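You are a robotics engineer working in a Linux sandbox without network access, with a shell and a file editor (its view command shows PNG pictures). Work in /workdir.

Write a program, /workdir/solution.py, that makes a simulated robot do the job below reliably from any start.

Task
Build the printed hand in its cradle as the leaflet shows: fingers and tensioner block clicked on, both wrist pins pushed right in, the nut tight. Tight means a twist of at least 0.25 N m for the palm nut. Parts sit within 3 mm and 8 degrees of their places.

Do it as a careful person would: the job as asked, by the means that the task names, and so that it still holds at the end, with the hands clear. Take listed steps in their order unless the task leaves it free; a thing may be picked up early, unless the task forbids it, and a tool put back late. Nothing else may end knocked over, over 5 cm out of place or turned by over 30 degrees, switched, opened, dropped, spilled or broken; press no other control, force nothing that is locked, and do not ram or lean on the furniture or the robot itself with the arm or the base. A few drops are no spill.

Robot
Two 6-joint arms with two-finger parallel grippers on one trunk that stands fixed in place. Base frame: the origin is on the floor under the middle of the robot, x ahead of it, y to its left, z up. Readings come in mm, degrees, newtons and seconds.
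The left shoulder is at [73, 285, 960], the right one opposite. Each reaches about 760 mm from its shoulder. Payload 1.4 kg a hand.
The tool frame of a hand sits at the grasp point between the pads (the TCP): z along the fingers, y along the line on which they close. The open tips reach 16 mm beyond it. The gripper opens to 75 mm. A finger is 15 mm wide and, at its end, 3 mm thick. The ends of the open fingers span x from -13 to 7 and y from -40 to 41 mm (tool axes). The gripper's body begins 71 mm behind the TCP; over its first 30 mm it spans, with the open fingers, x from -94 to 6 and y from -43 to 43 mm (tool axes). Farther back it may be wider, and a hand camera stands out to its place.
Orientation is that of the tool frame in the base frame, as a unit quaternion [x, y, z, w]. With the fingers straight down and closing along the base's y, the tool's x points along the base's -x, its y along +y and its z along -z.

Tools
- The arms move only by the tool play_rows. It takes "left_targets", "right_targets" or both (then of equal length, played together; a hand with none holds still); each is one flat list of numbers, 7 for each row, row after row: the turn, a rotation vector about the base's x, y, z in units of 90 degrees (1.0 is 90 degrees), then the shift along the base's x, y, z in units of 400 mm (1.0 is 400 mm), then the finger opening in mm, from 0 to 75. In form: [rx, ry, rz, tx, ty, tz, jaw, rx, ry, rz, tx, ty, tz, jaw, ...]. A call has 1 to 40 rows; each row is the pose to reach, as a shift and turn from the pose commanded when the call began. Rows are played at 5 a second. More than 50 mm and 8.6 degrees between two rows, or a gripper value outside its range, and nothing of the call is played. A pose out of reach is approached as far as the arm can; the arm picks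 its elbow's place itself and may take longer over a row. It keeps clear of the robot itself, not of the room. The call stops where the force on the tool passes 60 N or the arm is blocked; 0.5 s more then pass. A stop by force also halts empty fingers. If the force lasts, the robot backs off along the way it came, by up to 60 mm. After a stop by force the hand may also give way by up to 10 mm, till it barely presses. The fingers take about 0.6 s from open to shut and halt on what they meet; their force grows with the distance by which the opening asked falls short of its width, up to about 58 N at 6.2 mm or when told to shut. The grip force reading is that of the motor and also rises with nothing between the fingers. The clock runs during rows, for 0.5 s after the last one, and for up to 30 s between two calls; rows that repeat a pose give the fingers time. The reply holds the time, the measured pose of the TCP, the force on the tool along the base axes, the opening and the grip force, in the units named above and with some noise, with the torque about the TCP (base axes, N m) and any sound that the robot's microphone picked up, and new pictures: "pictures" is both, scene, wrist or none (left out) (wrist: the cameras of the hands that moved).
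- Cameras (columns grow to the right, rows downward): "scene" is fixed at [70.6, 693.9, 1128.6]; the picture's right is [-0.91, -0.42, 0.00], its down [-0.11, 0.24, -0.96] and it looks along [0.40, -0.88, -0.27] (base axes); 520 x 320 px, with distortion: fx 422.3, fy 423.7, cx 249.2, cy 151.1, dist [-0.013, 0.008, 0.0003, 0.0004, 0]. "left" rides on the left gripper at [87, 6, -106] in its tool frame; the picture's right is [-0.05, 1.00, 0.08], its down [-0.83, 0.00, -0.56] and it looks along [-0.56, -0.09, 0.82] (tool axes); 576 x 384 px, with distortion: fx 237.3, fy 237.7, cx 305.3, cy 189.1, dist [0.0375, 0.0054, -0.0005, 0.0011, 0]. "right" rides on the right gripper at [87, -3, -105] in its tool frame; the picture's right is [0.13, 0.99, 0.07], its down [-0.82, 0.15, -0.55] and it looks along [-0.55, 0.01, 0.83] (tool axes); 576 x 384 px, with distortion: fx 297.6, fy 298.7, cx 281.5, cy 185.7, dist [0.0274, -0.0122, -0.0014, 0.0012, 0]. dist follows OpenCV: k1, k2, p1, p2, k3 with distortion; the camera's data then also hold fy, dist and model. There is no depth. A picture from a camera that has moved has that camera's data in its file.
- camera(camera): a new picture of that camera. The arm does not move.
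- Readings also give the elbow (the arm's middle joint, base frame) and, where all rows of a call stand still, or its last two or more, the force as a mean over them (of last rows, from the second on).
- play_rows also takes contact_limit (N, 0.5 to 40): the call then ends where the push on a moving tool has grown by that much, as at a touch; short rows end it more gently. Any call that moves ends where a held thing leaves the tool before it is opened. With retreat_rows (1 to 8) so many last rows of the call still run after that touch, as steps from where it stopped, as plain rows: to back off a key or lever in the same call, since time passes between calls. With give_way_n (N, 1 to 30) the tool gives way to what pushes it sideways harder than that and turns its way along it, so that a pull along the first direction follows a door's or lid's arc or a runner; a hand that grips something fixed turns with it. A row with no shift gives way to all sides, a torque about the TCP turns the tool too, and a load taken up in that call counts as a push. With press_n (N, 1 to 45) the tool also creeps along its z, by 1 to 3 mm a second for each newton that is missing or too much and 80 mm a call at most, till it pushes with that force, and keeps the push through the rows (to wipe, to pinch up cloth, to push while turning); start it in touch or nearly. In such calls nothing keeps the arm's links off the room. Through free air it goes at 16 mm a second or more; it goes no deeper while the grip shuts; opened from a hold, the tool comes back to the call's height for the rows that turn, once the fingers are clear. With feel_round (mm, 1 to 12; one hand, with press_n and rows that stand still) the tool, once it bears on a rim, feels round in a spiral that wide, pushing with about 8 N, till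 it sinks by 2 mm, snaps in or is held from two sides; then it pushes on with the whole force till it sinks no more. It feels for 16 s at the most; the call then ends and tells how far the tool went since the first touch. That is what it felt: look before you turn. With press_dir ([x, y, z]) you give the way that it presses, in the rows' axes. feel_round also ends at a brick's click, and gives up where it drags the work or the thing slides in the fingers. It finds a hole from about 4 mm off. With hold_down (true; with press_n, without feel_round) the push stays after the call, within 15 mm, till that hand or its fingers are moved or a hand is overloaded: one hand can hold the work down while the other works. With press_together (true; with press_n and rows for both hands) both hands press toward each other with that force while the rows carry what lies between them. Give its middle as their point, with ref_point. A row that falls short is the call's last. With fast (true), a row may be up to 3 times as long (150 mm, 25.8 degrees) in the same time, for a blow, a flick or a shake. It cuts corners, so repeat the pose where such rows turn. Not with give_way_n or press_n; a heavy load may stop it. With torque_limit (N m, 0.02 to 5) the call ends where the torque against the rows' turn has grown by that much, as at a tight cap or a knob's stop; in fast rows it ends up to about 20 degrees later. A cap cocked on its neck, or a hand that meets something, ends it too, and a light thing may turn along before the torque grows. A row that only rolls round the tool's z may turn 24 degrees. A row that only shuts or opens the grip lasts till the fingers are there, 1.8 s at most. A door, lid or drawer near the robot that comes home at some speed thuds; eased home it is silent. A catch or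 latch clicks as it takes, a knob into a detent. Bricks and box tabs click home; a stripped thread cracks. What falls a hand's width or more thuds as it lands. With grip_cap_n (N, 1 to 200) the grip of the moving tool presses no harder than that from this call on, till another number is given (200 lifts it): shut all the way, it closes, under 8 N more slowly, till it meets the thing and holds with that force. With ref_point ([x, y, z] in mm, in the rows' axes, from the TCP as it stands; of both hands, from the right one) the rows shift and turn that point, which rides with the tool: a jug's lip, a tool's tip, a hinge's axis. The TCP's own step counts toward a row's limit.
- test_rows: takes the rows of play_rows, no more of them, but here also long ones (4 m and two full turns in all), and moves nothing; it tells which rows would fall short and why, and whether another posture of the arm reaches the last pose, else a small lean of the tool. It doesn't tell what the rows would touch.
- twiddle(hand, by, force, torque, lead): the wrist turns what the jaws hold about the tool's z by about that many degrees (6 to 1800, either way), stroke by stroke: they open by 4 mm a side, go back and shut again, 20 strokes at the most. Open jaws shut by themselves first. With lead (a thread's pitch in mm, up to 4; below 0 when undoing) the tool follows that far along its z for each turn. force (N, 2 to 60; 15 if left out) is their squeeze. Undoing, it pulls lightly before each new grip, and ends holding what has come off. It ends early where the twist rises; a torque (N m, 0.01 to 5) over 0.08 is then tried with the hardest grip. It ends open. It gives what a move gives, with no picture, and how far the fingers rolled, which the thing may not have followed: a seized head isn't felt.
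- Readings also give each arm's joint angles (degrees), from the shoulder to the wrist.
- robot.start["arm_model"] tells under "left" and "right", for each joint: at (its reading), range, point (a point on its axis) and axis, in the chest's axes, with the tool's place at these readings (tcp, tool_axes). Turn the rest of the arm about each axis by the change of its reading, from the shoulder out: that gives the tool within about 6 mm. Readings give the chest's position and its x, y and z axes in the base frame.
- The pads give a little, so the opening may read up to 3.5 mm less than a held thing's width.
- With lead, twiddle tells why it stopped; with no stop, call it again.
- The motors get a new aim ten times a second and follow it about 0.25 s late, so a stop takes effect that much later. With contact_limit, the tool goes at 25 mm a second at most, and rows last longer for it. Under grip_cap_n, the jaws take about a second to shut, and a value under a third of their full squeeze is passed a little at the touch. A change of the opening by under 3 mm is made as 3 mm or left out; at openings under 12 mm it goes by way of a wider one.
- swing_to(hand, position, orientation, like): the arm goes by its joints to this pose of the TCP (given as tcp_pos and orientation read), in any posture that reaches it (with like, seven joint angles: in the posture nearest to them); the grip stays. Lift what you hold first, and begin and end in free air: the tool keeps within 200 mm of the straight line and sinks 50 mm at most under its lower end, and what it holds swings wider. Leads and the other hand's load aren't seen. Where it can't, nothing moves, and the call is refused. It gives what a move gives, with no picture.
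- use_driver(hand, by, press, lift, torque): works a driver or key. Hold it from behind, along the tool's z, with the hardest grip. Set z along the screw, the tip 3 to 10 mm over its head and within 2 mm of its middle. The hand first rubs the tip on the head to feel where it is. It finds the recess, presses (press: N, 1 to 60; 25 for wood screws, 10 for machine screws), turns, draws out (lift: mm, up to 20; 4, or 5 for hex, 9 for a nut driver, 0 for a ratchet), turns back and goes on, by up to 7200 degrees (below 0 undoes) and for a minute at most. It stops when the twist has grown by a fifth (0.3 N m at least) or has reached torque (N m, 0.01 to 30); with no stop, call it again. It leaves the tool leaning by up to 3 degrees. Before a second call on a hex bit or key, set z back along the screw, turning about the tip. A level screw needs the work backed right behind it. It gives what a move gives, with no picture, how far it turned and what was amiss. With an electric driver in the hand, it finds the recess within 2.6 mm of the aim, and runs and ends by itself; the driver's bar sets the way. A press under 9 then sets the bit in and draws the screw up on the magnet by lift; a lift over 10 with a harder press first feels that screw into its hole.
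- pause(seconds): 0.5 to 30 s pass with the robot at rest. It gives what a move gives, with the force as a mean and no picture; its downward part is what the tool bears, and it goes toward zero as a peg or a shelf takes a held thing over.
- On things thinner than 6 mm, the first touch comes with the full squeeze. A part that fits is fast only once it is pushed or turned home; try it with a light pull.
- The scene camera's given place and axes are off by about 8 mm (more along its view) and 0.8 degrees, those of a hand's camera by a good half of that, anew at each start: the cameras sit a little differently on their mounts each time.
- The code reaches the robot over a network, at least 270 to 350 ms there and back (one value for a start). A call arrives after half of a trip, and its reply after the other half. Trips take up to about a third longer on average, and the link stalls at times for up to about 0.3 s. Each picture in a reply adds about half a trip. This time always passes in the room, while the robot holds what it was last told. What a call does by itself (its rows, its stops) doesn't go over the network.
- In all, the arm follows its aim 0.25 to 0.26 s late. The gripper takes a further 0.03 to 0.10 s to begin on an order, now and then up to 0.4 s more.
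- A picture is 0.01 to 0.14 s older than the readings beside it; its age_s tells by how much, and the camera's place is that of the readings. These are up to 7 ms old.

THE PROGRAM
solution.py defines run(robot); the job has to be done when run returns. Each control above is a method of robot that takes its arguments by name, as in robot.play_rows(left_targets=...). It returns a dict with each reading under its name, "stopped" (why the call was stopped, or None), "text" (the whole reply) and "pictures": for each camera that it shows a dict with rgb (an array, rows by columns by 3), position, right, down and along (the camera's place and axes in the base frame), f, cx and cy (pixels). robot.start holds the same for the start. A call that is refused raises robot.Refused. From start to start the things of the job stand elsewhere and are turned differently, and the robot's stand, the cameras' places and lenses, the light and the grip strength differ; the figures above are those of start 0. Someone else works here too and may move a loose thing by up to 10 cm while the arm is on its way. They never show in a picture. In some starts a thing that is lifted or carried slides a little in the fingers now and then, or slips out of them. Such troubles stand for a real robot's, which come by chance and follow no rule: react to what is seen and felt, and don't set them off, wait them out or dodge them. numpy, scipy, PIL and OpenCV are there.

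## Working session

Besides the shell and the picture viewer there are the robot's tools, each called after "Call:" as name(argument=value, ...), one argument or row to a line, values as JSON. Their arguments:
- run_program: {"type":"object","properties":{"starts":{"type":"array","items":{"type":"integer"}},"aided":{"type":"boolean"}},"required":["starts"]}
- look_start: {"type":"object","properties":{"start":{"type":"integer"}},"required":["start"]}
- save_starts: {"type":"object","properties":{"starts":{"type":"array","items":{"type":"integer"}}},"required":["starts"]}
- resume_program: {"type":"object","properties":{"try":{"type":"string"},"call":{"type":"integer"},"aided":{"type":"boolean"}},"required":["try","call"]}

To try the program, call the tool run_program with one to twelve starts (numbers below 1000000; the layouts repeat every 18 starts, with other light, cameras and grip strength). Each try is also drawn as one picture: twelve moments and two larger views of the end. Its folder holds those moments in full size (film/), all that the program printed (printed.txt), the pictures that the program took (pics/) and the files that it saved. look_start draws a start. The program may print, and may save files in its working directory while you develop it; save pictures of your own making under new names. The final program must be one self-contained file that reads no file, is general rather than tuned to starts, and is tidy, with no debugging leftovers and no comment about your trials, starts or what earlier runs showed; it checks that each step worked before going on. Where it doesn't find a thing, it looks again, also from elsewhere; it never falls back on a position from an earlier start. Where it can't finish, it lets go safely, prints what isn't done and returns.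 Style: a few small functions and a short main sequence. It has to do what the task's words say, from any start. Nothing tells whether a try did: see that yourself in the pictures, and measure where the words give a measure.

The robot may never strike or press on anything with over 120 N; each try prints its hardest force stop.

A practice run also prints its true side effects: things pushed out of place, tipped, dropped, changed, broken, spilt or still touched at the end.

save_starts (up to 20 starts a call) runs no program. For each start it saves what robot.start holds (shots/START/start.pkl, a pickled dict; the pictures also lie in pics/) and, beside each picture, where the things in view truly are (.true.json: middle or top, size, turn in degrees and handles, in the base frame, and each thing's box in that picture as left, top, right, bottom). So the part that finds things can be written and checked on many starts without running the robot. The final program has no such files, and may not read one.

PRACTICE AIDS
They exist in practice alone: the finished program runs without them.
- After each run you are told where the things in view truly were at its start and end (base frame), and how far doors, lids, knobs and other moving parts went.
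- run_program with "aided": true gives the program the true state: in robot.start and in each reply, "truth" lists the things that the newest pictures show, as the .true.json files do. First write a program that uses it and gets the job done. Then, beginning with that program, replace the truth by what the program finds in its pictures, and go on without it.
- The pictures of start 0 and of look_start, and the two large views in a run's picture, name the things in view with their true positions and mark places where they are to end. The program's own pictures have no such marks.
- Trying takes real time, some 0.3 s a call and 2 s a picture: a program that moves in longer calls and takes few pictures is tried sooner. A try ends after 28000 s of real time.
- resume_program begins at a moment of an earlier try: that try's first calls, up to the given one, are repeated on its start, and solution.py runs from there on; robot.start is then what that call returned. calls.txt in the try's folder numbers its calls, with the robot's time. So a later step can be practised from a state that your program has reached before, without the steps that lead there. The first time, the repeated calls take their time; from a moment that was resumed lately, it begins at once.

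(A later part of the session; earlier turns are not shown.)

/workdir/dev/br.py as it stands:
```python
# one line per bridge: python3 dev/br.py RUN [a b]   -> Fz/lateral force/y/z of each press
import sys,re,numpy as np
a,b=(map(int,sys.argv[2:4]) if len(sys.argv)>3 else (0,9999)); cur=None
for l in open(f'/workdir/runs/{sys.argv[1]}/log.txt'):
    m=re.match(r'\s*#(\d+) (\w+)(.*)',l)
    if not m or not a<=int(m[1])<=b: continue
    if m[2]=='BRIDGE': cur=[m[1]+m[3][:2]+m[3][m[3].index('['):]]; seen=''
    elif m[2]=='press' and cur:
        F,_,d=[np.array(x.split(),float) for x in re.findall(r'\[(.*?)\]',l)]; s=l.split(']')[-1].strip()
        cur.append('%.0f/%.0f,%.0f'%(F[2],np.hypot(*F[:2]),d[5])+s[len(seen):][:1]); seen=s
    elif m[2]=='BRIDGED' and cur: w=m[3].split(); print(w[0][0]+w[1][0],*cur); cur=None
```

```bash
cd /workdir && python3 dev/br.py 043_start176 500 790 | cut -c1-200; sed -n '/^#506 /,/^#790 /p' runs/043_start176/log.txt | grep -v "press \|SEAT 0\|BRIDGE" | cut -c1-175 | head -90
```

```text
yt 544 l[70] [-13 59 43 75 13 84] 13/5,1 25/6,5 29/6,10 38/2,12 42/0,14 40/1,16 40/8,16 40/7,16
yt 564 l[70] [-14 60 43 75 13 84] 13/8,0 24/2,5 30/4,10 39/7,11 50/6,14 51/4,16 50/1,18 50/13,18 -0/5,0
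yt 583 l[73] [-11 59 45 73 -16 -77] 14/6,0 25/4,4 29/6,9 39/6,11 47/4,13 50/4,15 49/3,17 50/3,19 50/4,21
yt 772 l[70] [-13 60 43 76 13 85] 13/6,1 26/6,5 28/6,10 38/1,12 46/5,13 51/1,16 50/2,18S
#506 t=114 PLAN yellow tip at [404 577 742 -9 0] left cost 3 w 15 lean 18  
  #509 confirm True e=0.79 c=0.65 lat 0.2 ray -1.3 rot 1.1 | true [0.5 -0.9 -1.1] -95 0
  #512 confirm True e=0.81 c=0.62 lat 0.5 ray -1.3 rot 1.4 | true [0.1 -0.3 -1.0] -95 0
  #517 hold w=14.3 e=0.80 c=0.54 lat 0.6 ray 1.1 rot 0.2 [0.0 0.3 -0.1 -0.3 -0.0 0.0] | true [-0.1 -0.2 -1.3] -95 0
  #519 hold w=14.3 e=0.76 c=0.66 lat 0.0 ray 0.5 rot 0.3 [0.0 0.4 0.0 -0.3 -0.1 0.1] | true [-0.2 -0.3 -0.9] -94 1
  #521 hold w=14.3 e=0.80 c=0.70 lat 0.1 ray 0.0 rot 0.2 [-0.0 0.5 -0.1 -0.3 -0.1 0.1] | true [-0.3 -0.4 -0.7] -93 1
  #536 hold w=14.3 e=0.71 c=0.76 lat 0.2 ray 1.5 rot 0.8 [-0.0 0.4 -0.1 -0.3 -0.0 0.1] | true [-0.0 -0.2 -1.0] -93 1
  #536 LOWER yellow tip [0.4 0.0 0.4 -0.1 -0.0 1.4] base [-0.8 -0.1 -0.7 0.8 -0.2 0.0]
  #544 RESULT yellow tip e=0.68 c=0.82 lat 6.3 ray 1.7 rot 3.0 [0.0 0.3 0.6 7.4 -0.4 0.5] | true [1.1 -1.1 -1.7] -93 0
    #580 play_rows F=[-8.0, 1.3, 2.3] w=69.7 stopped in row 1 (left hand): the arm was blocked (hand on something outside); the commanded pose is now the measured one
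yellow tip: it did not click
#607 t=129 PLAN yellow tip at [575 192 761 -6 1] left cost 3 w 15 lean 24  
  #609 confirm False e=0.33 c=0.53 lat 7.5 ray 0.6 rot 2.9 | true [23.4 3.0 -11.1] -86 26
  #612 confirm False e=0.31 c=0.08 lat 6.6 ray 1.2 rot 2.8 | true [23.5 2.7 -11.3] -86 26
yellow tip: the grip missed
  #620 confirm False e=0.34 c=0.55 lat 6.4 ray 2.8 rot 1.1 | true [23.5 -2.3 -11.3] -94 26
  #620 find yellow tip 1v 0.00 NOT FOUND 
  #626 find yellow tip 3v 0.21 [606 184 742 7 0] | true [-7.2 1.7 8.0] -94 26
#628 t=135 PLAN yellow tip at [606 185 742 7 0] left cost 25 w 15 lean 35  
  #630 confirm False e=0.38 c=0.04 lat 5.5 ray 1.5 rot 5.6 | true [-7.7 1.2 7.8] -94 26
  #630 find yellow tip 1v 0.00 NOT FOUND 
  #637 find yellow tip 3v 0.20 [605 185 742 4 0] | true [-6.8 1.4 7.9] -94 26
#637 t=140 PLAN yellow tip at [605 185 742 4 0] left cost 36 w 15 lean 29  
  #639 confirm False e=0.50 c=0.00 lat 4.5 ray 2.1 rot 5.7 | true [-6.8 1.4 7.9] -94 26
  #642 confirm True e=0.43 c=0.48 lat 4.7 ray -3.5 rot 2.8 | true [-9.2 -2.4 6.7] -94 26
  #644 confirm True e=0.42 c=0.67 lat 2.4 ray 1.8 rot 4.4 | true [-10.8 -0.3 6.9] -94 26
  #650 hold w=14.6 e=0.35 c=0.41 lat 3.7 ray 0.1 rot 3.5 [-0.2 2.1 2.0 -2.2 0.2 -0.9] | true [-14.4 -0.3 4.4] -91 26
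  #652 hold w=14.6 e=0.31 c=0.00 lat 0.3 ray 0.5 rot 1.7 [-0.2 2.1 2.0 -2.2 0.2 -0.9] | true [-14.1 1.0 3.9] -96 22
  #655 hold w=14.6 e=0.22 c=0.05 lat 0.2 ray 0.4 rot 1.9 [-0.2 2.1 2.0 -2.2 0.2 -0.9] | true [-14.8 1.5 3.9] -96 22
  #662 hold w=14.3 e=0.34 c=0.00 lat 0.3 ray 0.0 rot 1.4 [-0.5 2.2 2.2 -2.2 0.2 -1.0] | true [-15.1 1.7 3.3] -95 21
  #662 LOWER yellow tip [0.4 -1.0 0.2 4.5 1.0 8.6] base [-0.8 -0.1 -0.8 0.8 -0.1 -0.0]
  #664 hold w=14.3 e=0.33 c=0.01 lat 0.2 ray -0.3 rot 1.2 [-1.1 2.4 2.7 -2.3 -0.0 -1.1] | true [-14.6 1.4 3.1] -95 21
  #667 hold w=14.3 e=0.23 c=0.04 lat 0.2 ray -0.6 rot 0.6 [-1.1 2.4 2.7 -2.3 -0.0 -1.1] | true [-15.1 1.8 3.5] -95 22
  #676 hold w=14.3 e=0.33 c=0.02 lat 0.2 ray -0.1 rot 0.4 [-1.1 2.3 2.7 -2.3 -0.1 -1.1] | true [-14.7 1.8 3.7] -94 22
  #676 LOWER yellow tip [0.1 -0.8 -0.1 3.8 0.8 9.3] base [-0.8 -0.1 -0.8 0.8 -0.1 -0.0]
  #678 hold w=14.3 e=0.25 c=0.08 lat 0.4 ray -5.7 rot 1.9 [-1.1 2.3 2.7 -2.3 -0.0 -1.1] | true [-14.6 1.6 2.8] -94 22
  #682 hold w=14.3 e=0.26 c=0.01 lat 0.4 ray -2.5 rot 2.1 [-1.1 2.3 2.7 -2.3 -0.0 -1.1] | true [-14.7 1.6 3.1] -94 23
  #688 hold w=14.3 e=0.39 c=0.02 lat 0.2 ray -1.5 rot 0.9 [-1.3 2.3 2.9 -2.3 -0.1 -1.2] | true [-15.1 1.6 2.9] -94 22
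  #688 LOWER yellow tip [0.4 -1.2 -0.2 4.4 0.3 9.0] base [-0.8 -0.0 -0.8 0.8 -0.1 -0.0]
  #690 hold w=14.3 e=0.41 c=0.02 lat 0.2 ray -1.7 rot 0.3 [-1.4 2.3 2.7 -2.3 -0.2 -1.4] | true [-14.7 1.3 2.6] -94 22
  #692 hold w=14.3 e=0.17 c=0.00 lat 1.3 ray -0.7 rot 3.0 [-1.3 2.3 2.7 -2.3 -0.2 -1.4] | true [-14.4 1.4 3.4] -94 22
  #699 hold w=14.3 e=0.34 c=0.02 lat 0.1 ray -1.4 rot 0.1 [-1.4 2.3 2.7 -2.2 -0.3 -1.4] | true [-14.1 1.7 3.1] -94 22
  #699 LOWER yellow tip [0.1 -1.1 0.1 5.4 -1.5 8.7] base [-0.7 0.0 -0.8 0.8 -0.1 -0.0]
  #701 hold w=14.3 e=0.29 c=0.04 lat 0.7 ray -4.1 rot 3.3 [-1.4 2.3 2.7 -2.2 -0.3 -1.4] | true [-14.8 1.4 2.6] -94 22
  #704 hold w=14.3 e=0.21 c=0.00 lat 1.0 ray -3.3 rot 0.7 [-1.4 2.3 2.7 -2.2 -0.3 -1.4] | true [-14.4 0.8 3.4] -94 23
  #716 hold w=14.3 e=0.37 c=0.05 lat 0.4 ray -0.0 rot 1.1 [-1.2 2.3 2.4 -2.3 -0.3 -1.5] | true [-15.3 1.7 3.2] -93 22
  #716 LOWER yellow tip [-0.2 -1.4 0.3 6.0 0.7 8.6] base [-0.7 0.0 -0.8 0.7 -0.1 -0.0]
  #718 hold w=14.3 e=0.23 c=0.02 lat 1.0 ray -1.7 rot 2.8 [-1.2 2.3 2.4 -2.3 -0.3 -1.5] | true [-15.1 1.4 3.1] -93 22
  #721 hold w=14.3 e=0.34 c=0.02 lat 0.3 ray -0.5 rot 0.2 [-1.2 2.4 2.3 -2.3 -0.4 -1.5] | true [-14.8 1.4 3.0] -93 23
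  #732 hold w=14.3 e=0.34 c=0.04 lat 0.4 ray -1.4 rot 0.6 [-1.2 2.4 2.3 -2.2 -0.4 -1.6] | true [-14.9 1.8 2.6] -93 22
  #732 LOWER yellow tip [0.1 -0.8 0.0 1.8 -0.8 10.3] base [-0.7 0.1 -0.8 0.7 -0.1 -0.0]
yellow tip: it did not go in
  #737 hold w=14.3 e=0.24 c=0.37 lat 4.5 ray -1.8 rot 1.9 [-1.2 2.4 2.3 -2.2 -0.4 -1.6] | true [-15.2 -1.0 2.6] -87 24
  #743 confirm False e=0.21 c=0.00 lat 9.8 ray 5.1 rot 2.3 | true [-19.0 7.0 -1.4] -107 0
  #743 find yellow tip 1v 0.55 [377 -107 742 -21 0] | true [-1.1 -0.7 -1.3] -107 0
#745 t=175 PLAN yellow tip at [377 -107 742 -21 0] left cost 19 w 15 lean 18  
  #747 confirm True e=0.74 c=0.76 lat 0.4 ray -1.1 rot 0.9 | true [-0.6 -0.7 -1.3] -107 0
  #750 confirm True e=0.78 c=0.73 lat 0.3 ray -0.6 rot 0.9 | true [-1.0 -0.8 -1.3] -107 0
  #754 hold w=14.3 e=0.65 c=0.79 lat 1.5 ray -0.4 rot 0.7 [-0.1 0.3 0.5 -1.5 -0.1 -0.6] | true [0.6 -0.7 -2.1] -108 0
  #756 hold w=14.3 e=0.74 c=0.63 lat 0.1 ray 0.4 rot 0.4 [-0.1 -0.1 0.5 -1.5 -0.1 -0.6] | true [-0.1 -0.7 -0.9] -93 1
  #758 hold w=14.3 e=0.78 c=0.66 lat 0.0 ray 0.3 rot 0.2 [-0.0 -0.0 0.6 -1.5 -0.1 -0.6] | true [-0.1 -0.5 -1.2] -93 1
  #765 hold w=14.3 e=0.73 c=0.74 lat 0.2 ray 1.3 rot 0.7 [-0.0 -0.2 0.6 -1.5 -0.1 -0.6] | true [-0.1 -0.9 -1.2] -93 1
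  #765 LOWER yellow tip [0.0 0.1 -0.0 0.3 -0.3 1.3] base [-0.7 0.1 -0.8 0.7 -0.1 -0.0]
  #772 RESULT yellow tip e=0.67 c=0.85 lat 0.7 ray -1.9 rot 1.5 [0.0 0.1 -0.3 1.1 0.2 0.1] | true [-1.1 0.0 -0.3] -94 0
    #788 play_rows F=[-2.4, 1.0, 49.6] w=69.4 heard: snap
  #790 FAST yellow tip True real=1761
#790 t=188 PLAN orange tip at [315 334 742 -151 0] left cost 0 w 15 lean 6  relay [442 548 742 135 0]
```

```bash
cd /workdir && cat > /tmp/res.py <<'E'
import re,glob,numpy as np
R=[]
for f in sorted(glob.glob('runs/04[0-3]_start*/log.txt')):
    cur=None
    for l in open(f):
        m=re.match(r'\s*#(\d+) RESULT (\w+ (?:link|tip|block)).*?\[(.*?)\]',l)
        if m: x=np.array(m[3].split(),float); cur=[f[5:17],m[1],m[2],np.linalg.norm(x[3:]).round(1),np.linalg.norm(x[:3]).round(1),0]
        elif cur and 'BRIDGED '+cur[2] in l:
            cur[5]+=1
            if 'snap' in l: R.append(cur+['ok']); cur=None
        elif cur and 'did not click' in l: R.append(cur+['FAIL']); cur=None
for r in R:
    if r[3]>2.6 or r[4]>3.5 or r[5]>1: print(*r)
print(len(R))
E
python3 /tmp/res.py; sed -n '/^#523 /,/^#840 /p' runs/043_start192/log.txt | grep -v "press \|SEAT 0\|BRIDGE" | cut -c1-165 | head -120
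```

```text
040_start114 470 yellow tip 1.5 0.1 2 ok
040_start122 1076 tensioner block 2.9 0.4 1 ok
040_start126 636 purple tip 2.4 0.7 2 FAIL
040_start134 210 orange link 3.1 0.7 2 FAIL
040_start134 290 orange link 3.4 0.2 2 FAIL
040_start134 370 orange link 2.3 0.4 2 FAIL
040_start134 451 orange link 3.3 0.2 2 FAIL
040_start134 533 orange link 0.5 0.5 2 FAIL
040_start138 585 red tip 2.0 1.2 2 FAIL
040_start138 681 red tip 1.8 0.1 2 FAIL
040_start138 779 red tip 1.8 0.3 2 FAIL
041_start126 247 red tip 0.9 1.1 2 ok
041_start128 206 red tip 0.5 0.4 2 ok
041_start129 183 red tip 1.5 1.5 3 ok
041_start138 278 red tip 1.3 0.1 3 FAIL
041_start138 412 red tip 0.7 0.9 3 FAIL
041_start144 250 red tip 1.3 0.8 2 ok
042_start173 661 green tip 4.1 0.3 2 FAIL
042_start173 844 green tip 0.8 0.1 2 FAIL
042_start173 938 green tip 0.7 0.5 2 FAIL
042_start173 1039 green tip 0.8 1.2 2 FAIL
042_start173 1144 yellow tip 0.6 0.8 2 FAIL
042_start173 1320 orange tip 1.3 0.2 2 FAIL
042_start174 652 red tip 1.0 0.8 3 FAIL
042_start174 773 red tip 0.7 1.7 3 FAIL
042_start174 905 red tip 1.5 0.6 3 FAIL
042_start174 1045 red tip 1.2 1.6 3 FAIL
042_start174 1191 red tip 1.6 1.0 3 FAIL
042_start174 2088 tensioner block 2.8 1.0 1 ok
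043_start173 299 orange link 1.4 0.5 2 ok
043_start174 641 yellow tip 1.4 0.8 2 ok
043_start174 1382 tensioner block 2.9 0.4 1 ok
043_start176 544 yellow tip 7.4 0.7 3 FAIL
043_start186 597 orange tip 1.7 0.2 2 ok
043_start190 420 green tip 1.0 0.2 2 ok
043_start191 342 orange link 2.0 0.5 2 ok
043_start191 428 red link 1.8 1.0 2 ok
043_start209 569 orange tip 2.0 0.8 3 ok
285
#523 t=132 PLAN orange tip at [309 -269 744 -128 1] right cost 0 w 15 lean 6  relay [385 -298 744 75 0]
  #525 confirm True e=0.67 c=0.68 lat 0.1 ray 0.3 rot 1.1 | true [0.5 -1.5 -0.7] 139 0
  #529 confirm True e=0.67 c=0.54 lat 0.1 ray -1.9 rot 1.5 | true [0.6 -1.5 -0.7] 139 0
  #535 hold w=15.2 e=0.56 c=0.58 lat 0.7 ray -0.5 rot 2.7 [1.7 0.6 -0.1 -0.1 0.4 -0.5] | true [-0.0 -2.0 -0.2] 139 0
  #538 hold w=15.2 e=0.66 c=0.80 lat 0.1 ray -1.1 rot 1.3 [2.5 1.0 0.3 -0.0 0.5 -0.6] | true [0.3 -1.1 0.0] -18 2
#542 t=135 PLAN orange tip at [385 -298 744 75 0] right cost 11 w 15 lean 36  
  #545 confirm True e=0.73 c=0.07 lat 1.1 ray 0.3 rot 1.4 | true [0.9 -0.7 -0.8] -17 0
  #548 confirm False e=0.72 c=0.04 lat 0.3 ray -0.7 rot 0.6 | true [0.9 -0.7 -0.8] -17 0
  #548 find orange tip 1v 0.23 [402 -263 752 -105 90] | true [0.8 -3.1 -0.1] -17 0
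#548 t=139 PLAN orange tip at [402 -263 752 -105 90] right cost 7 w 50 lean 30  relay [412 -320 747 0 23]
  #551 confirm False e=0.36 c=0.27 lat 1.0 ray 0.7 rot 0.3 | true [0.8 -3.0 -0.0] -17 0
  #554 confirm False e=0.33 c=0.34 lat 1.6 ray 0.7 rot 0.6 | true [0.8 -3.0 0.0] -17 0
  #559 hold w=49.5 e=0.34 c=0.09 lat 2.2 ray 1.1 rot 1.7 [-1.1 0.2 0.4 -0.3 1.4 -0.2] | true [0.2 -2.3 0.9] -18 1
  #562 hold w=49.5 e=0.44 c=0.00 lat 0.4 ray 0.9 rot 2.0 [-0.0 0.9 -0.8 -0.2 1.8 -0.0] | true [1.5 -0.1 -0.3] 81 67
#566 t=143 PLAN orange tip at [412 -323 744 0 0] right cost 11 w 15 lean 36  
  #569 confirm False e=0.30 c=0.00 lat 0.9 ray -1.4 rot 5.4 | true [5.0 4.3 -0.7] -1 90
  #569 find orange tip 1v 0.29 [451 -318 744 -179 0] | true [1.8 -1.0 -0.7] -1 90
#569 t=146 PLAN orange tip at [451 -318 744 -179 0] right cost 0 w 15 lean 12  relay [450 -322 744 -90 0]
  #571 confirm True e=0.39 c=0.37 lat 7.5 ray 2.1 rot 2.1 | true [9.2 2.1 -0.7] -1 90
  #574 confirm True e=0.42 c=0.19 lat 1.8 ray -2.3 rot 1.6 | true [11.5 1.9 -0.7] -1 90
  #582 hold w=15.4 e=0.25 c=0.22 lat 6.5 ray 0.5 rot 3.7 [-0.0 0.2 -0.0 0.9 -0.0 0.5] | true [10.8 -1.7 -1.3] -12 90
  #585 hold w=15.4 e=0.17 c=0.59 lat 7.4 ray -0.6 rot 0.8 [-0.0 0.2 -0.0 0.9 -0.0 0.5] | true [0.3 9.2 -1.2] 87 90
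#589 t=150 PLAN orange tip at [450 -322 744 -90 0] right cost 11 w 15 lean 36  
  #592 confirm True e=0.41 c=0.56 lat 6.3 ray -4.0 rot 3.4 | true [0.1 -2.0 -0.8] 89 90
  #595 confirm True e=0.41 c=0.48 lat 0.4 ray -2.3 rot 4.8 | true [0.1 -2.6 -0.8] 89 90
  #608 hold w=16.3 e=0.37 c=0.31 lat 0.8 ray -1.7 rot 2.6 [-1.3 -1.6 0.4 1.1 0.2 1.0] | true [-0.9 -2.5 -2.5] 70 91
  #611 hold w=16.1 e=0.29 c=0.42 lat 3.9 ray 0.2 rot 1.6 [-1.3 -1.6 0.4 1.1 0.2 1.0] | true [3.6 -1.4 -2.6] -156 88
  #618 hold w=16.1 e=0.23 c=0.49 lat 3.5 ray -0.2 rot 3.1 [-1.5 -1.8 0.8 1.2 0.2 1.0] | true [3.9 -1.0 -2.7] -155 88
  #630 hold w=16.1 e=0.32 c=0.51 lat 3.7 ray -0.1 rot 1.1 [-1.7 -2.0 0.9 1.3 0.2 1.0] | true [4.1 -1.6 -2.4] -154 88
  #630 LOWER orange tip [0.7 -1.1 0.2 1.4 0.0 10.2] base [-0.5 0.1 -0.4 0.3 -0.0 0.1]
  #632 hold w=16.1 e=0.33 c=0.49 lat 0.5 ray 1.9 rot 1.7 [-1.7 -1.9 1.2 1.2 0.1 1.0] | true [3.5 -1.7 -3.1] -153 89
  #635 hold w=16.1 e=0.21 c=0.47 lat 4.2 ray 0.1 rot 2.2 [-1.6 -1.8 1.4 1.3 0.1 0.9] | true [4.0 -1.3 -2.7] -148 87
  #644 hold w=16.1 e=0.40 c=0.59 lat 0.8 ray -1.1 rot 2.1 [-2.4 -1.9 1.1 1.4 0.2 0.9] | true [4.3 -1.2 -2.3] -146 87
  #644 LOWER orange tip [0.4 -0.5 0.6 0.5 0.4 10.1] base [-0.7 0.2 -0.4 0.2 -0.1 0.1]
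  #646 hold w=16.1 e=0.26 c=0.54 lat 3.9 ray -0.8 rot 2.7 [-2.4 -1.9 1.0 1.4 0.2 0.9] | true [4.7 -1.5 -2.6] -147 87
  #651 hold w=16.1 e=0.31 c=0.51 lat 0.4 ray -1.8 rot 1.5 [-2.3 -1.7 1.4 1.4 0.1 0.9] | true [4.5 -1.8 -3.2] -145 87
  #662 hold w=16.1 e=0.26 c=0.52 lat 4.2 ray -0.3 rot 3.5 [-2.4 -1.8 1.3 1.4 0.1 0.8] | true [4.7 -1.6 -2.4] -143 87
  #662 LOWER orange tip [0.3 -0.9 0.3 1.6 1.7 10.1] base [-0.7 0.2 -0.4 0.2 -0.1 0.1]
  #664 hold w=16.1 e=0.30 c=0.56 lat 3.3 ray 0.7 rot 4.0 [-2.7 -1.6 1.5 1.3 -0.1 0.9] | true [3.6 -1.0 -2.8] -144 87
  #666 hold w=16.1 e=0.25 c=0.53 lat 3.2 ray -0.1 rot 4.3 [-2.5 -1.4 1.8 1.4 -0.1 0.8] | true [4.7 -2.0 -2.8] -137 86
  #678 hold w=16.1 e=0.35 c=0.52 lat 3.3 ray -0.6 rot 3.0 [-2.5 -1.4 1.6 1.4 -0.3 0.8] | true [4.7 -1.2 -2.5] -137 86
  #678 LOWER orange tip [0.1 -0.6 0.2 2.3 0.2 10.4] base [-0.8 0.3 -0.4 0.2 -0.1 0.2]
  #680 hold w=16.1 e=0.36 c=0.41 lat 0.6 ray -2.9 rot 0.9 [-2.4 -1.0 2.1 1.6 -0.2 0.7] | true [4.2 -1.8 -2.9] -136 87
  #686 hold w=16.1 e=0.20 c=0.50 lat 4.0 ray -0.2 rot 2.9 [-2.5 -1.0 2.3 1.6 -0.3 0.6] | true [4.3 -1.6 -2.8] -136 86
  #692 hold w=16.1 e=0.25 c=0.57 lat 3.5 ray -0.1 rot 3.8 [-2.5 -1.0 2.3 1.6 -0.3 0.6] | true [4.1 -1.4 -2.8] -131 86
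  #692 LOWER orange tip [0.1 -0.5 0.3 2.9 1.1 10.5] base [-0.8 0.3 -0.4 0.2 -0.2 0.2]
  #694 hold w=16.1 e=0.25 c=0.41 lat 3.4 ray 2.6 rot 3.5 [-2.5 -1.0 2.3 1.6 -0.3 0.6] | true [4.3 -0.6 -3.0] -132 86
  #696 hold w=16.1 e=0.25 c=0.49 lat 3.8 ray -1.1 rot 3.0 [-2.5 -1.0 2.4 1.6 -0.4 0.6] | true [4.0 -1.4 -2.7] -134 86
  #702 hold w=16.1 e=0.37 c=0.51 lat 3.3 ray -0.9 rot 2.9 [-2.6 -1.0 2.3 1.7 -0.5 0.6] | true [4.7 -0.6 -2.5] -133 86
  #702 LOWER orange tip [0.2 -0.1 0.4 -1.2 0.1 10.6] base [-0.8 0.4 -0.4 0.1 -0.2 0.2]
orange tip: it did not go in
  #707 hold w=16.1 e=0.19 c=0.43 lat 4.1 ray -0.4 rot 2.0 [-2.6 -1.0 2.3 1.7 -0.5 0.6] | true [3.2 -2.8 -2.7] -148 87
  #713 confirm True e=0.40 c=0.70 lat 1.2 ray -1.0 rot 1.8 | true [1.1 -2.8 -0.9] 179 90
  #713 find orange tip 1v 0.46 [434 -391 752 -1 90] | true [0.2 -1.8 -0.1] 179 90
#715 t=188 PLAN orange tip at [434 -391 752 -1 90] right cost 13 w 50 lean -18  relay [434 -389 747 30 23]
  #718 confirm True e=0.56 c=0.50 lat 0.1 ray 1.2 rot 3.9 | true [0.0 -1.7 0.0] 179 90
  #721 confirm True e=0.62 c=0.78 lat 0.6 ray 0.3 rot 2.9 | true [0.3 -2.2 -0.0] 179 90
  #726 hold w=49.5 e=0.65 c=0.86 lat 1.3 ray 0.5 rot 0.7 [-0.3 -1.7 -0.2 -0.9 0.3 -1.7] | true [0.1 -1.4 -0.7] 177 90
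  #728 hold w=49.5 e=0.60 c=0.74 lat 0.0 ray 1.3 rot 0.7 [-0.5 -1.5 0.3 -1.0 0.3 -1.7] | true [1.1 -1.8 -0.5] -64 25
#732 t=194 PLAN orange tip at [436 -392 744 30 0] right cost 26 w 15 lean 36  
  #735 confirm True e=0.79 c=0.21 lat 9.4 ray -4.2 rot 2.9 | true [0.6 -2.1 -0.8] -63 0
  #738 confirm False e=0.81 c=0.02 lat 0.2 ray -0.0 rot 1.4 | true [0.6 -2.1 -0.7] -63 0
  #738 find orange tip 1v 0.22 [447 -386 752 -151 90] | true [16.4 6.1 -0.0] -63 0
#738 t=198 PLAN orange tip at [447 -386 752 -151 90] right cost 7 w 50 lean 30  relay [452 -380 747 0 23]
  #741 confirm False e=0.16 c=0.37 lat 4.8 ray -3.0 rot 2.5 | true [16.4 6.1 -0.0] -63 0
  #741 find orange tip 1v 0.52 [427 -388 744 29 0] | true [0.5 -2.1 -0.8] -63 0
#741 t=201 PLAN orange tip at [427 -388 744 29 0] right cost 26 w 15 lean 36  
  #744 confirm True e=0.79 c=0.18 lat 0.4 ray -1.5 rot 2.3 | true [0.7 -1.7 -0.7] -63 0
  #747 confirm False e=0.82 c=0.04 lat 0.5 ray -0.2 rot 0.9 | true [0.7 -1.7 -0.7] -63 0
  #747 find orange tip 1v 0.22 [446 -386 752 -150 90] | true [16.6 6.5 -0.0] -63 0
#747 t=205 PLAN orange tip at [446 -386 752 -150 90] right cost 7 w 50 lean 30  relay [452 -380 747 0 23]
  #750 confirm False e=0.15 c=0.34 lat 4.9 ray -4.8 rot 2.1 | true [16.6 6.4 -0.0] -63 0
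  #750 find orange tip 1v 0.52 [426 -388 744 29 0] | true [0.6 -2.1 -0.8] -63 0
#750 t=207 PLAN orange tip at [426 -388 744 29 0] right cost 26 w 15 lean 36  
  #753 confirm True e=0.78 c=0.18 lat 0.5 ray -2.2 rot 1.5 | true [0.7 -1.6 -0.7] -63 0
  #756 confirm False e=0.79 c=0.04 lat 0.5 ray -0.4 rot 0.6 | true [0.7 -1.6 -0.7] -63 0
  #756 find orange tip 1v 0.26 [437 -373 752 -148 90] | true [16.4 8.9 0.1] -63 0
#756 t=212 PLAN orange tip at [437 -373 752 -148 90] right cost 4 w 17 lean 12  relay [439 -378 752 90 90]
  #758 confirm True e=0.40 c=0.52 lat 8.3 ray -2.0 rot 2.3 | true [7.9 3.9 0.0] -63 0
  #761 confirm True e=0.44 c=0.33 lat 7.9 ray 1.2 rot 5.0 | true [-0.9 -2.6 0.0] -63 0
  #763 confirm True e=0.45 c=0.31 lat 0.3 ray 4.1 rot 4.9 | true [-1.5 -2.7 0.2] -63 0
  #768 hold w=15.4 e=0.17 c=0.05 lat 1.9 ray -0.2 rot 0.3 [-0.0 0.0 -0.0 1.0 0.0 0.1] | true [-1.2 -2.8 1.5] -61 0
  #771 hold w=15.2 e=0.17 c=0.04 lat 0.6 ray 0.1 rot 1.2 [-0.0 0.0 -0.0 1.0 0.0 0.1] | true [-0.1 0.6 1.0] 177 1
#775 t=221 PLAN orange tip at [439 -378 752 90 90] right cost 7 w 50 lean 30  relay [432 -375 747 -15 23]
  #778 confirm False e=0.37 c=0.23 lat 5.7 ray -2.2 rot 0.9 | true [-5.0 1.0 0.1] 176 0
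  #778 find orange tip 1v 0.49 [424 -339 744 -90 0] | true [0.7 -2.1 -0.7] 176 0
orange tip: it could not be taken
  #782 confirm True e=0.67 c=0.78 lat 0.1 ray 3.4 rot 2.9 | true [0.4 -2.2 -0.6] 176 0
  #782 find orange tip 1v 0.49 [425 -339 744 -91 0] | true [0.4 -2.2 -0.7] 176 0
#784 t=232 PLAN orange tip at [425 -339 744 -91 0] right cost 26 w 15 lean 36  
  #787 confirm False e=0.74 c=0.05 lat 0.7 ray -1.2 rot 1.8 | true [0.5 -2.2 -0.7] 176 0
  #787 find orange tip 1v 0.00 NOT FOUND 
  #794 find orange tip 3v 0.51 [425 -340 744 -91 0] | true [0.0 -1.1 -0.6] 176 0
#794 t=237 PLAN orange tip at [425 -340 744 -91 0] right cost 26 w 15 lean 36  
  #796 confirm False e=0.73 c=0.06 lat 0.6 ray -1.3 rot 1.4 | true [0.0 -1.1 -0.6] 176 0
  #799 confirm True e=0.72 c=0.10 lat 0.1 ray -1.2 rot 0.6 | true [-0.0 -1.1 -0.6] 176 0
  #805 hold w=15.2 e=0.75 c=0.15 lat 0.9 ray -1.6 rot 0.5 [0.1 -0.6 0.1 0.5 0.2 0.4] | true [-0.3 0.1 -0.7] 175 0
  #808 hold w=15.2 e=0.63 c=0.44 lat 0.1 ray -1.2 rot 0.8 [-0.5 -1.0 -0.1 0.6 -0.0 0.4] | true [-0.3 -0.6 -0.0] -85 1
  #810 hold w=15.2 e=0.76 c=0.31 lat 0.1 ray -0.9 rot 0.3 [-0.6 -0.9 -0.1 0.7 -0.0 0.3] | true [-0.4 -1.0 -0.6] -86 1
  #818 hold w=15.2 e=0.78 c=0.45 lat 0.1 ray -0.1 rot 0.3 [-0.5 -1.0 -0.1 0.7 0.0 0.3] | true [-0.5 -1.3 -0.7] -85 1
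  #818 LOWER orange tip [-0.2 -0.8 -0.2 1.8 0.4 0.6] base [-0.8 0.4 -0.4 0.1 -0.2 0.2]
  #825 RESULT orange tip e=0.65 c=0.67 lat 2.4 ray -5.2 rot 1.7 [0.1 0.2 -0.4 1.2 0.6 0.2] | true [0.8 -0.6 0.1] -85 0
    #838 play_rows F=[-15.2, -4.0, 42.5] w=59.2 heard: snap
  #840 FAST orange tip True real=1906
#840 t=255 PLAN red tip at [272 -191 744 -70 0] right cost 12 w 15 lean 35  
```

```bash
cd /workdir && cat > /tmp/conf.py <<'E'
import re,glob,numpy as np
R=[]
for f in sorted(glob.glob('runs/04[0-3]_start*/log.txt')+glob.glob('runs/039_start*/log.txt')):
    for l in open(f):
        m=re.match(r'#\d+ t=\d+ PLAN (.*) at',l)
        if m: name=m[1]
        m=re.match(r'\s*#(\d+) confirm (\w+) e=([\d.]+) c=([\d.]+) lat ([\d.]+).*?(?:true \[(.*?)\].*)?$',l)
        if m: R.append((f[5:8]+'_'+f[14:17],m[1],name,m[2],float(m[3]),float(m[4]),float(m[5]),np.linalg.norm(np.array(m[6].split(),float)).round(1) if m[6] else -1))
print(len(R))
print('low colour, e>=.45'); [print(*r) for r in sorted(R,key=lambda r:r[4]) if r[5]<=.06 and r[4]>=.45]
print('rejected though right',[(r[0],r[2],r[4],r[5]) for r in R if r[3]=='False' and 0<=r[7]<3 and r[5]>.06])
E
python3 /tmp/conf.py;  sed -n '/^#840 /,/^#1007 /p' runs/043_start192/log.txt | grep -v "press \|SEAT 0\|BRIDGE" | cut -c1-165 | head -22
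```

```text
3176
low colour, e>=.45
043_191 1380 tensioner block False 0.49 0.03 0.6 -1
043_210 1050 tensioner block False 0.49 0.01 2.9 -1
039_119 1277 tensioner block False 0.5 0.04 1.0 -1
039_119 1289 tensioner block False 0.5 0.06 0.9 -1
043_176 639 yellow tip False 0.5 0.0 4.5 10.5
042_173 2153 tensioner block False 0.51 0.04 1.0 -1
043_209 1296 tensioner block False 0.51 0.03 0.7 -1
043_209 1284 tensioner block False 0.54 0.02 0.7 -1
042_173 2141 tensioner block False 0.55 0.03 1.1 -1
043_173 1338 tensioner block False 0.55 0.04 1.1 -1
043_191 1368 tensioner block False 0.55 0.01 1.0 -1
043_210 1038 tensioner block False 0.58 0.01 2.0 -1
043_192 548 orange tip False 0.72 0.04 0.3 1.4
043_174 699 orange tip False 0.73 0.03 0.2 0.8
043_174 711 orange tip False 0.73 0.05 0.2 0.6
043_192 796 orange tip False 0.73 0.06 0.6 1.3
043_192 787 orange tip False 0.74 0.05 0.7 2.4
043_192 843 red tip False 0.78 0.05 0.4 2.0
043_192 756 orange tip False 0.79 0.04 0.5 1.9
043_192 738 orange tip False 0.81 0.02 0.2 2.3
043_192 747 orange tip False 0.82 0.04 0.5 2.0
rejected though right [('039_109', 'first wrist pin', 0.38, 1.0), ('039_125', 'palm', 0.38, 0.92), ('043_192', 'palm', 0.28, 0.84), ('043_192', 'palm', 0.28, 0.86)]
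#840 t=255 PLAN red tip at [272 -191 744 -70 0] right cost 12 w 15 lean 35  
  #843 confirm False e=0.78 c=0.05 lat 0.4 ray -0.8 rot 0.3 | true [1.6 -1.1 -0.5] -170 0
  #843 find red tip 1v 0.32 [284 -225 744 109 0] | true [0.3 1.8 -0.7] -170 0
#843 t=258 PLAN red tip at [284 -225 744 109 0] right cost 14 w 15 lean 30  
  #846 confirm False e=0.26 c=0.00 lat 0.5 ray 3.0 rot 0.6 | true [0.3 1.8 -0.7] -170 0
  #849 confirm False e=0.33 c=0.00 lat 0.2 ray 0.3 rot 2.3 | true [0.3 1.8 -0.7] -170 0
  #854 hold w=15.2 e=0.23 c=0.17 lat 5.0 ray 0.2 rot 2.6 [0.0 -0.0 -0.0 0.3 0.0 -0.1] | true [-0.1 1.6 0.5] -170 0
  #857 hold w=15.2 e=0.16 c=0.06 lat 4.7 ray -0.2 rot 1.4 [0.0 -0.0 -0.0 0.3 0.0 -0.1] | true [5.8 -1.1 0.4] 95 1
  #859 hold w=15.2 e=0.18 c=0.09 lat 0.8 ray 0.3 rot 3.2 [0.0 -0.0 -0.0 0.3 0.0 -0.1] | true [4.3 -0.4 0.4] 95 1
  #873 hold w=15.2 e=0.17 c=0.17 lat 7.2 ray -1.1 rot 3.0 [0.0 -0.0 -0.0 0.3 0.0 -0.1] | true [4.7 -0.6 -0.4] 95 1
  #873 LOWER red tip [0.2 -0.2 -0.0 1.3 -0.9 13.5] base [-0.9 0.1 -0.2 0.6 -0.1 -0.2]
  #875 hold w=15.2 e=0.19 c=0.13 lat 7.0 ray 0.1 rot 2.5 [0.0 -0.0 -0.0 0.3 0.0 -0.1] | true [4.5 -0.2 0.2] 95 1
  #878 hold w=15.2 e=0.17 c=0.12 lat 0.8 ray 0.5 rot 3.4 [0.0 -0.0 -0.0 0.3 0.0 -0.1] | true [4.7 -1.0 0.4] 95 1
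  #883 hold w=15.2 e=0.22 c=0.12 lat 6.9 ray 0.4 rot 2.3 [0.0 -0.0 -0.0 0.3 0.0 -0.1] | true [5.3 -0.9 -0.6] 95 1
  #883 LOWER red tip [-0.1 -0.6 -0.4 0.8 -1.6 13.3] base [-0.8 0.1 -0.2 0.7 -0.1 -0.2]
  #885 hold w=15.2 e=0.22 c=0.13 lat 6.9 ray 0.0 rot 2.4 [0.0 -0.0 -0.0 0.3 0.0 -0.1] | true [5.0 -0.5 0.1] 95 1
  #888 hold w=15.2 e=0.07 c=0.09 lat 6.9 ray -0.6 rot 1.5 [0.0 -0.0 -0.0 0.3 0.0 -0.1] | true [5.0 -0.7 0.1] 95 0
  #893 hold w=15.2 e=0.13 c=0.15 lat 3.9 ray -0.7 rot 3.3 [0.0 -0.0 -0.0 0.3 0.0 -0.1] | true [4.7 -0.9 -0.5] 95 1
  #893 LOWER red tip [0.2 -0.6 0.1 2.9 1.0 13.5] base [-0.7 0.2 -0.3 0.6 -0.1 -0.2]
  #895 hold w=15.2 e=0.15 c=0.08 lat 4.9 ray 0.6 rot 2.9 [0.0 -0.0 -0.0 0.3 0.0 -0.1] | true [5.3 -1.1 0.3] 95 1
  #897 hold w=15.2 e=0.11 c=0.09 lat 4.9 ray 0.0 rot 2.9 [0.0 -0.0 -0.0 0.3 0.0 -0.1] | true [5.3 -0.3 0.2] 95 1
  #904 hold w=15.2 e=0.21 c=0.12 lat 6.0 ray -1.7 rot 3.4 [0.0 -0.0 -0.0 0.3 0.0 -0.1] | true [4.5 -0.0 -0.6] 95 1
```

```bash
cd /workdir && sed -n '/^#51 /,/^#251 /p' runs/043_start174/log.txt | grep -v "press \|SEAT 0\|BRIDGE" | cut -c1-165 | head -70; sed -n '/^#1176 /,/^#1272 /p' runs/043_start186/log.txt | grep -v "press \|SEAT 0\|BRIDGE" | cut -c1-165 | head -12
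```

```text
#51 t=65 PLAN palm at [635 297 743 -156 0] left cost 3 w 14 lean 30  relay [394 193 743 75 0]
  #53 confirm True e=0.68 c=0.78 lat 0.4 ray -1.3 rot 0.4 | true [-0.0 -1.5 1.0] 114 0
  #56 confirm True e=0.67 c=0.82 lat 0.4 ray -0.4 rot 0.1 | true [0.4 -1.3 1.2] 114 0
  #63 hold w=13.1 e=0.65 c=0.81 lat 0.5 ray 0.2 rot 0.9 [-0.5 -0.2 -0.7 0.2 -0.1 0.0] | true [0.8 -1.5 -0.1] 114 2
  #66 hold w=13.1 e=0.62 c=0.86 lat 0.1 ray -0.3 rot 0.1 [-0.4 -0.0 -0.8 0.5 -0.1 -0.1] | true [0.3 -0.9 0.5] -15 0
#70 t=67 PLAN palm at [394 193 743 75 0] right cost 9 w 61 lean 30  relay [493 -499 743 -75 0]
  #76 confirm True e=0.64 c=0.81 lat 2.9 ray -9.5 rot 0.5 | true [1.6 0.6 0.7] -15 0
  #79 confirm True e=0.60 c=0.83 lat 0.8 ray 2.2 rot 0.3 | true [1.1 -1.3 0.5] -15 0
  #81 confirm True e=0.62 c=0.76 lat 0.1 ray 0.2 rot 0.1 | true [1.1 -1.1 0.5] -15 0
  #89 hold w=61.4 e=0.72 c=0.78 lat 0.6 ray 2.1 rot 0.3 [-0.1 0.1 -0.1 -0.9 -0.1 0.6] | true [1.9 0.1 -0.5] -15 2
  #92 hold w=61.4 e=0.71 c=0.76 lat 0.1 ray 0.8 rot 0.6 [0.4 0.3 0.2 -1.1 0.3 0.6] | true [-0.7 0.2 -0.0] -165 1
#96 t=69 PLAN palm at [493 -499 744 -75 0] right cost 3 w 14 lean 12  
  #98 confirm True e=0.61 c=0.89 lat 13.1 ray -7.5 rot 1.1 | true [8.7 1.2 0.2] -164 0
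  #102 confirm False e=0.30 c=0.67 lat 7.3 ray -11.0 rot 2.7 | true [8.7 1.3 0.4] -164 0
  #102 find palm 1v 0.39 [491 -497 744 -72 1] | true [-1.8 -2.0 0.3] -164 0
#102 t=70 PLAN palm at [491 -497 744 -72 1] right cost 3 w 14 lean 6  
  #104 confirm True e=0.64 c=0.88 lat 13.2 ray -9.8 rot 1.7 | true [10.0 -0.9 0.2] -164 0
  #107 confirm False e=0.27 c=0.63 lat 9.2 ray -11.8 rot 1.0 | true [10.1 -0.8 0.3] -164 0
  #109 confirm False e=0.27 c=0.63 lat 8.5 ray -11.1 rot 1.7 | true [10.0 -0.9 0.3] -164 0
palm: the hand was held up
  #124 confirm True e=0.62 c=0.82 lat 9.3 ray 3.5 rot 1.2 | true [-0.1 -0.2 0.5] -163 0
  #124 find palm 1v 0.47 [488 -498 744 -73 0] | true [-0.2 -0.2 0.6] -163 0
#124 t=71 PLAN palm at [488 -498 744 -73 0] right cost 12 w 14 lean 24  
  #126 confirm True e=0.63 c=0.88 lat 0.6 ray -0.3 rot 0.4 | true [-0.7 0.2 0.6] -163 0
  #131 confirm True e=0.62 c=0.81 lat 0.8 ray 0.7 rot 0.3 | true [-0.0 -0.0 0.7] -163 0
  #136 hold w=13.0 e=0.62 c=0.76 lat 0.3 ray 1.0 rot 0.4 [0.3 0.1 0.3 -0.0 0.0 0.6] | true [-0.2 -0.0 0.4] -164 2
  #138 hold w=13.0 e=0.60 c=0.59 lat 0.1 ray 0.7 rot 0.1 [0.2 0.1 0.3 -0.2 -0.0 0.7] | true [0.4 -0.9 0.6] -84 1
  #140 hold w=13.3 e=0.21 c=0.59 lat 5.1 ray -6.0 rot 1.5 [0.2 0.1 0.3 -0.2 -0.0 0.6] | true [-4.5 -1.3 -10.6] -84 6
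  #153 hold w=13.0 e=0.28 c=0.63 lat 6.0 ray -2.3 rot 1.0 [0.2 0.1 0.3 -0.2 -0.0 0.7] | true [-3.9 -1.3 -10.5] -84 6
  #153 LOWER palm [0.2 -0.8 0.1 2.3 0.9 17.6] base 
  #155 hold w=13.0 e=0.27 c=0.61 lat 5.7 ray -3.2 rot 0.5 [0.2 0.1 0.3 -0.2 -0.0 0.7] | true [-4.4 -1.7 -8.2] -84 0
  #161 hold w=13.0 e=0.26 c=0.61 lat 6.0 ray -2.6 rot 0.8 [0.2 0.1 0.3 -0.2 -0.0 0.7] | true [-4.8 -1.4 -9.0] -84 1
  #173 hold w=13.0 e=0.28 c=0.61 lat 5.6 ray -2.5 rot 1.3 [0.1 0.1 0.3 -0.2 -0.0 0.7] | true [-4.2 -1.6 -9.3] -84 2
  #173 LOWER palm [0.2 -0.7 -0.0 0.3 -0.6 17.3] base 
  #175 hold w=13.0 e=0.29 c=0.60 lat 5.9 ray -2.4 rot 1.2 [0.1 0.1 0.3 -0.2 -0.0 0.7] | true [-4.3 -1.6 -9.4] -84 2
  #176 hold w=13.0 e=0.29 c=0.61 lat 5.9 ray -2.3 rot 1.2 [0.1 0.0 0.3 -0.2 -0.1 0.7] | true [-4.4 -1.7 -9.4] -84 2
  #189 hold w=13.0 e=0.29 c=0.64 lat 5.8 ray -2.5 rot 1.4 [0.1 0.0 0.3 -0.2 -0.1 0.7] | true [-5.1 -1.2 -10.3] -84 5
  #189 LOWER palm [-0.1 -0.7 -0.3 2.2 -0.2 17.3] base 
  #191 hold w=13.0 e=0.29 c=0.63 lat 6.0 ray -2.5 rot 0.9 [0.1 0.0 0.3 -0.2 -0.1 0.7] | true [-4.6 -1.4 -10.3] -84 6
  #199 hold w=13.0 e=0.29 c=0.61 lat 5.9 ray -3.2 rot 0.8 [0.1 0.0 0.3 -0.3 -0.1 0.7] | true [-4.7 -1.6 -10.1] -84 6
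  #213 hold w=13.0 e=0.30 c=0.61 lat 5.9 ray -2.7 rot 0.8 [-0.3 0.6 0.8 5.5 -0.5 2.3] | true [-0.0 -0.6 -3.8] -84 0
  #213 LOWER palm [0.9 -0.2 -0.3 -1.2 -0.3 5.9] base 
  #215 hold w=13.0 e=0.60 c=0.59 lat 4.2 ray 1.6 rot 1.0 [0.5 0.4 0.2 8.1 -0.1 4.8] | true [1.6 -0.4 -0.4] -84 0
  #221 hold w=13.0 e=0.59 c=0.60 lat 0.5 ray 0.9 rot 0.6 [0.5 0.7 0.2 8.0 -0.1 5.0] | true [1.4 -1.0 -0.7] -84 1
  #232 hold w=13.0 e=0.58 c=0.63 lat 1.1 ray 1.6 rot 2.5 [0.5 0.9 0.2 8.0 -0.1 4.9] | true [1.5 -0.4 -1.8] -84 3
  #232 LOWER palm [-0.0 0.4 0.1 -0.7 -0.0 6.1] base 
  #234 hold w=13.0 e=0.58 c=0.63 lat 1.0 ray 1.2 rot 2.2 [0.7 3.1 0.1 7.8 -0.1 5.0] | true [1.0 -0.7 -0.6] -84 3
  #236 hold w=13.0 e=0.59 c=0.62 lat 0.2 ray 1.0 rot 0.3 [0.7 3.3 0.1 7.7 -0.0 5.2] | true [1.1 -0.8 0.2] -84 1
  #245 hold w=13.0 e=0.62 c=0.54 lat 0.1 ray 0.7 rot 0.2 [0.6 3.2 0.2 7.6 -0.0 5.3] | true [1.7 -1.1 0.1] -84 0
  #245 LOWER palm [-0.0 -0.2 0.1 -1.6 -0.2 1.9] base 
  #251 RESULT palm e=0.66 c=0.59 lat 1.3 ray -2.4 rot 0.5 [0.1 -0.3 0.2 0.6 0.0 0.3] | true [-0.5 -1.6 1.7] -84 0
  #251 FAST palm True real=716
#251 t=80 PLAN green link at [377 -408 744 14 0] right cost 4 w 16 lean 24  
#1176 t=334 PLAN first wrist pin at [455 -574 758 -160 0] right cost 27 w 17 lean -0  
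  #1178 confirm True e=0.68 c=0.89 lat 1.2 ray 0.1 rot 1.8 | true [-1.7 2.0 -0.7] 21 90
  #1181 confirm True e=0.68 c=0.93 lat 0.5 ray 2.2 rot 0.5 | true [-2.1 1.6 -0.7] 21 90
first wrist pin: the hand was held up
  #1196 confirm True e=0.68 c=0.91 lat 0.6 ray 0.4 rot 2.0 | true [-1.7 2.0 -0.7] 21 90
  #1196 find first wrist pin 1v 0.46 [456 -575 758 -159 0] | true [-1.7 1.9 -0.5] 21 90
#1198 t=352 PLAN first wrist pin at [456 -575 758 -159 0] right cost 14 w 25 lean 6  relay [471 -518 758 -105 0]
  #1200 confirm True e=0.62 c=0.90 lat 1.0 ray 2.7 rot 1.5 | true [-1.7 1.0 -0.5] 21 90
  #1203 confirm True e=0.52 c=1.00 lat 0.4 ray -1.0 rot 1.7 | true [-1.4 1.2 -0.5] 21 90
  #1212 hold w=23.9 e=0.67 c=0.95 lat 0.9 ray -1.3 rot 2.7 [-1.5 0.4 -0.7 -0.5 -0.5 0.4] | true [-0.7 0.5 -0.8] 51 90
  #1214 hold w=23.9 e=0.71 c=0.98 lat 0.2 ray -1.8 rot 1.0 [-1.9 0.5 -1.0 -0.5 -0.5 0.4] | true [-1.0 0.7 -0.4] -80 91
#1218 t=369 PLAN first wrist pin at [471 -518 758 -105 0] right cost 2 w 17 lean -18  
```

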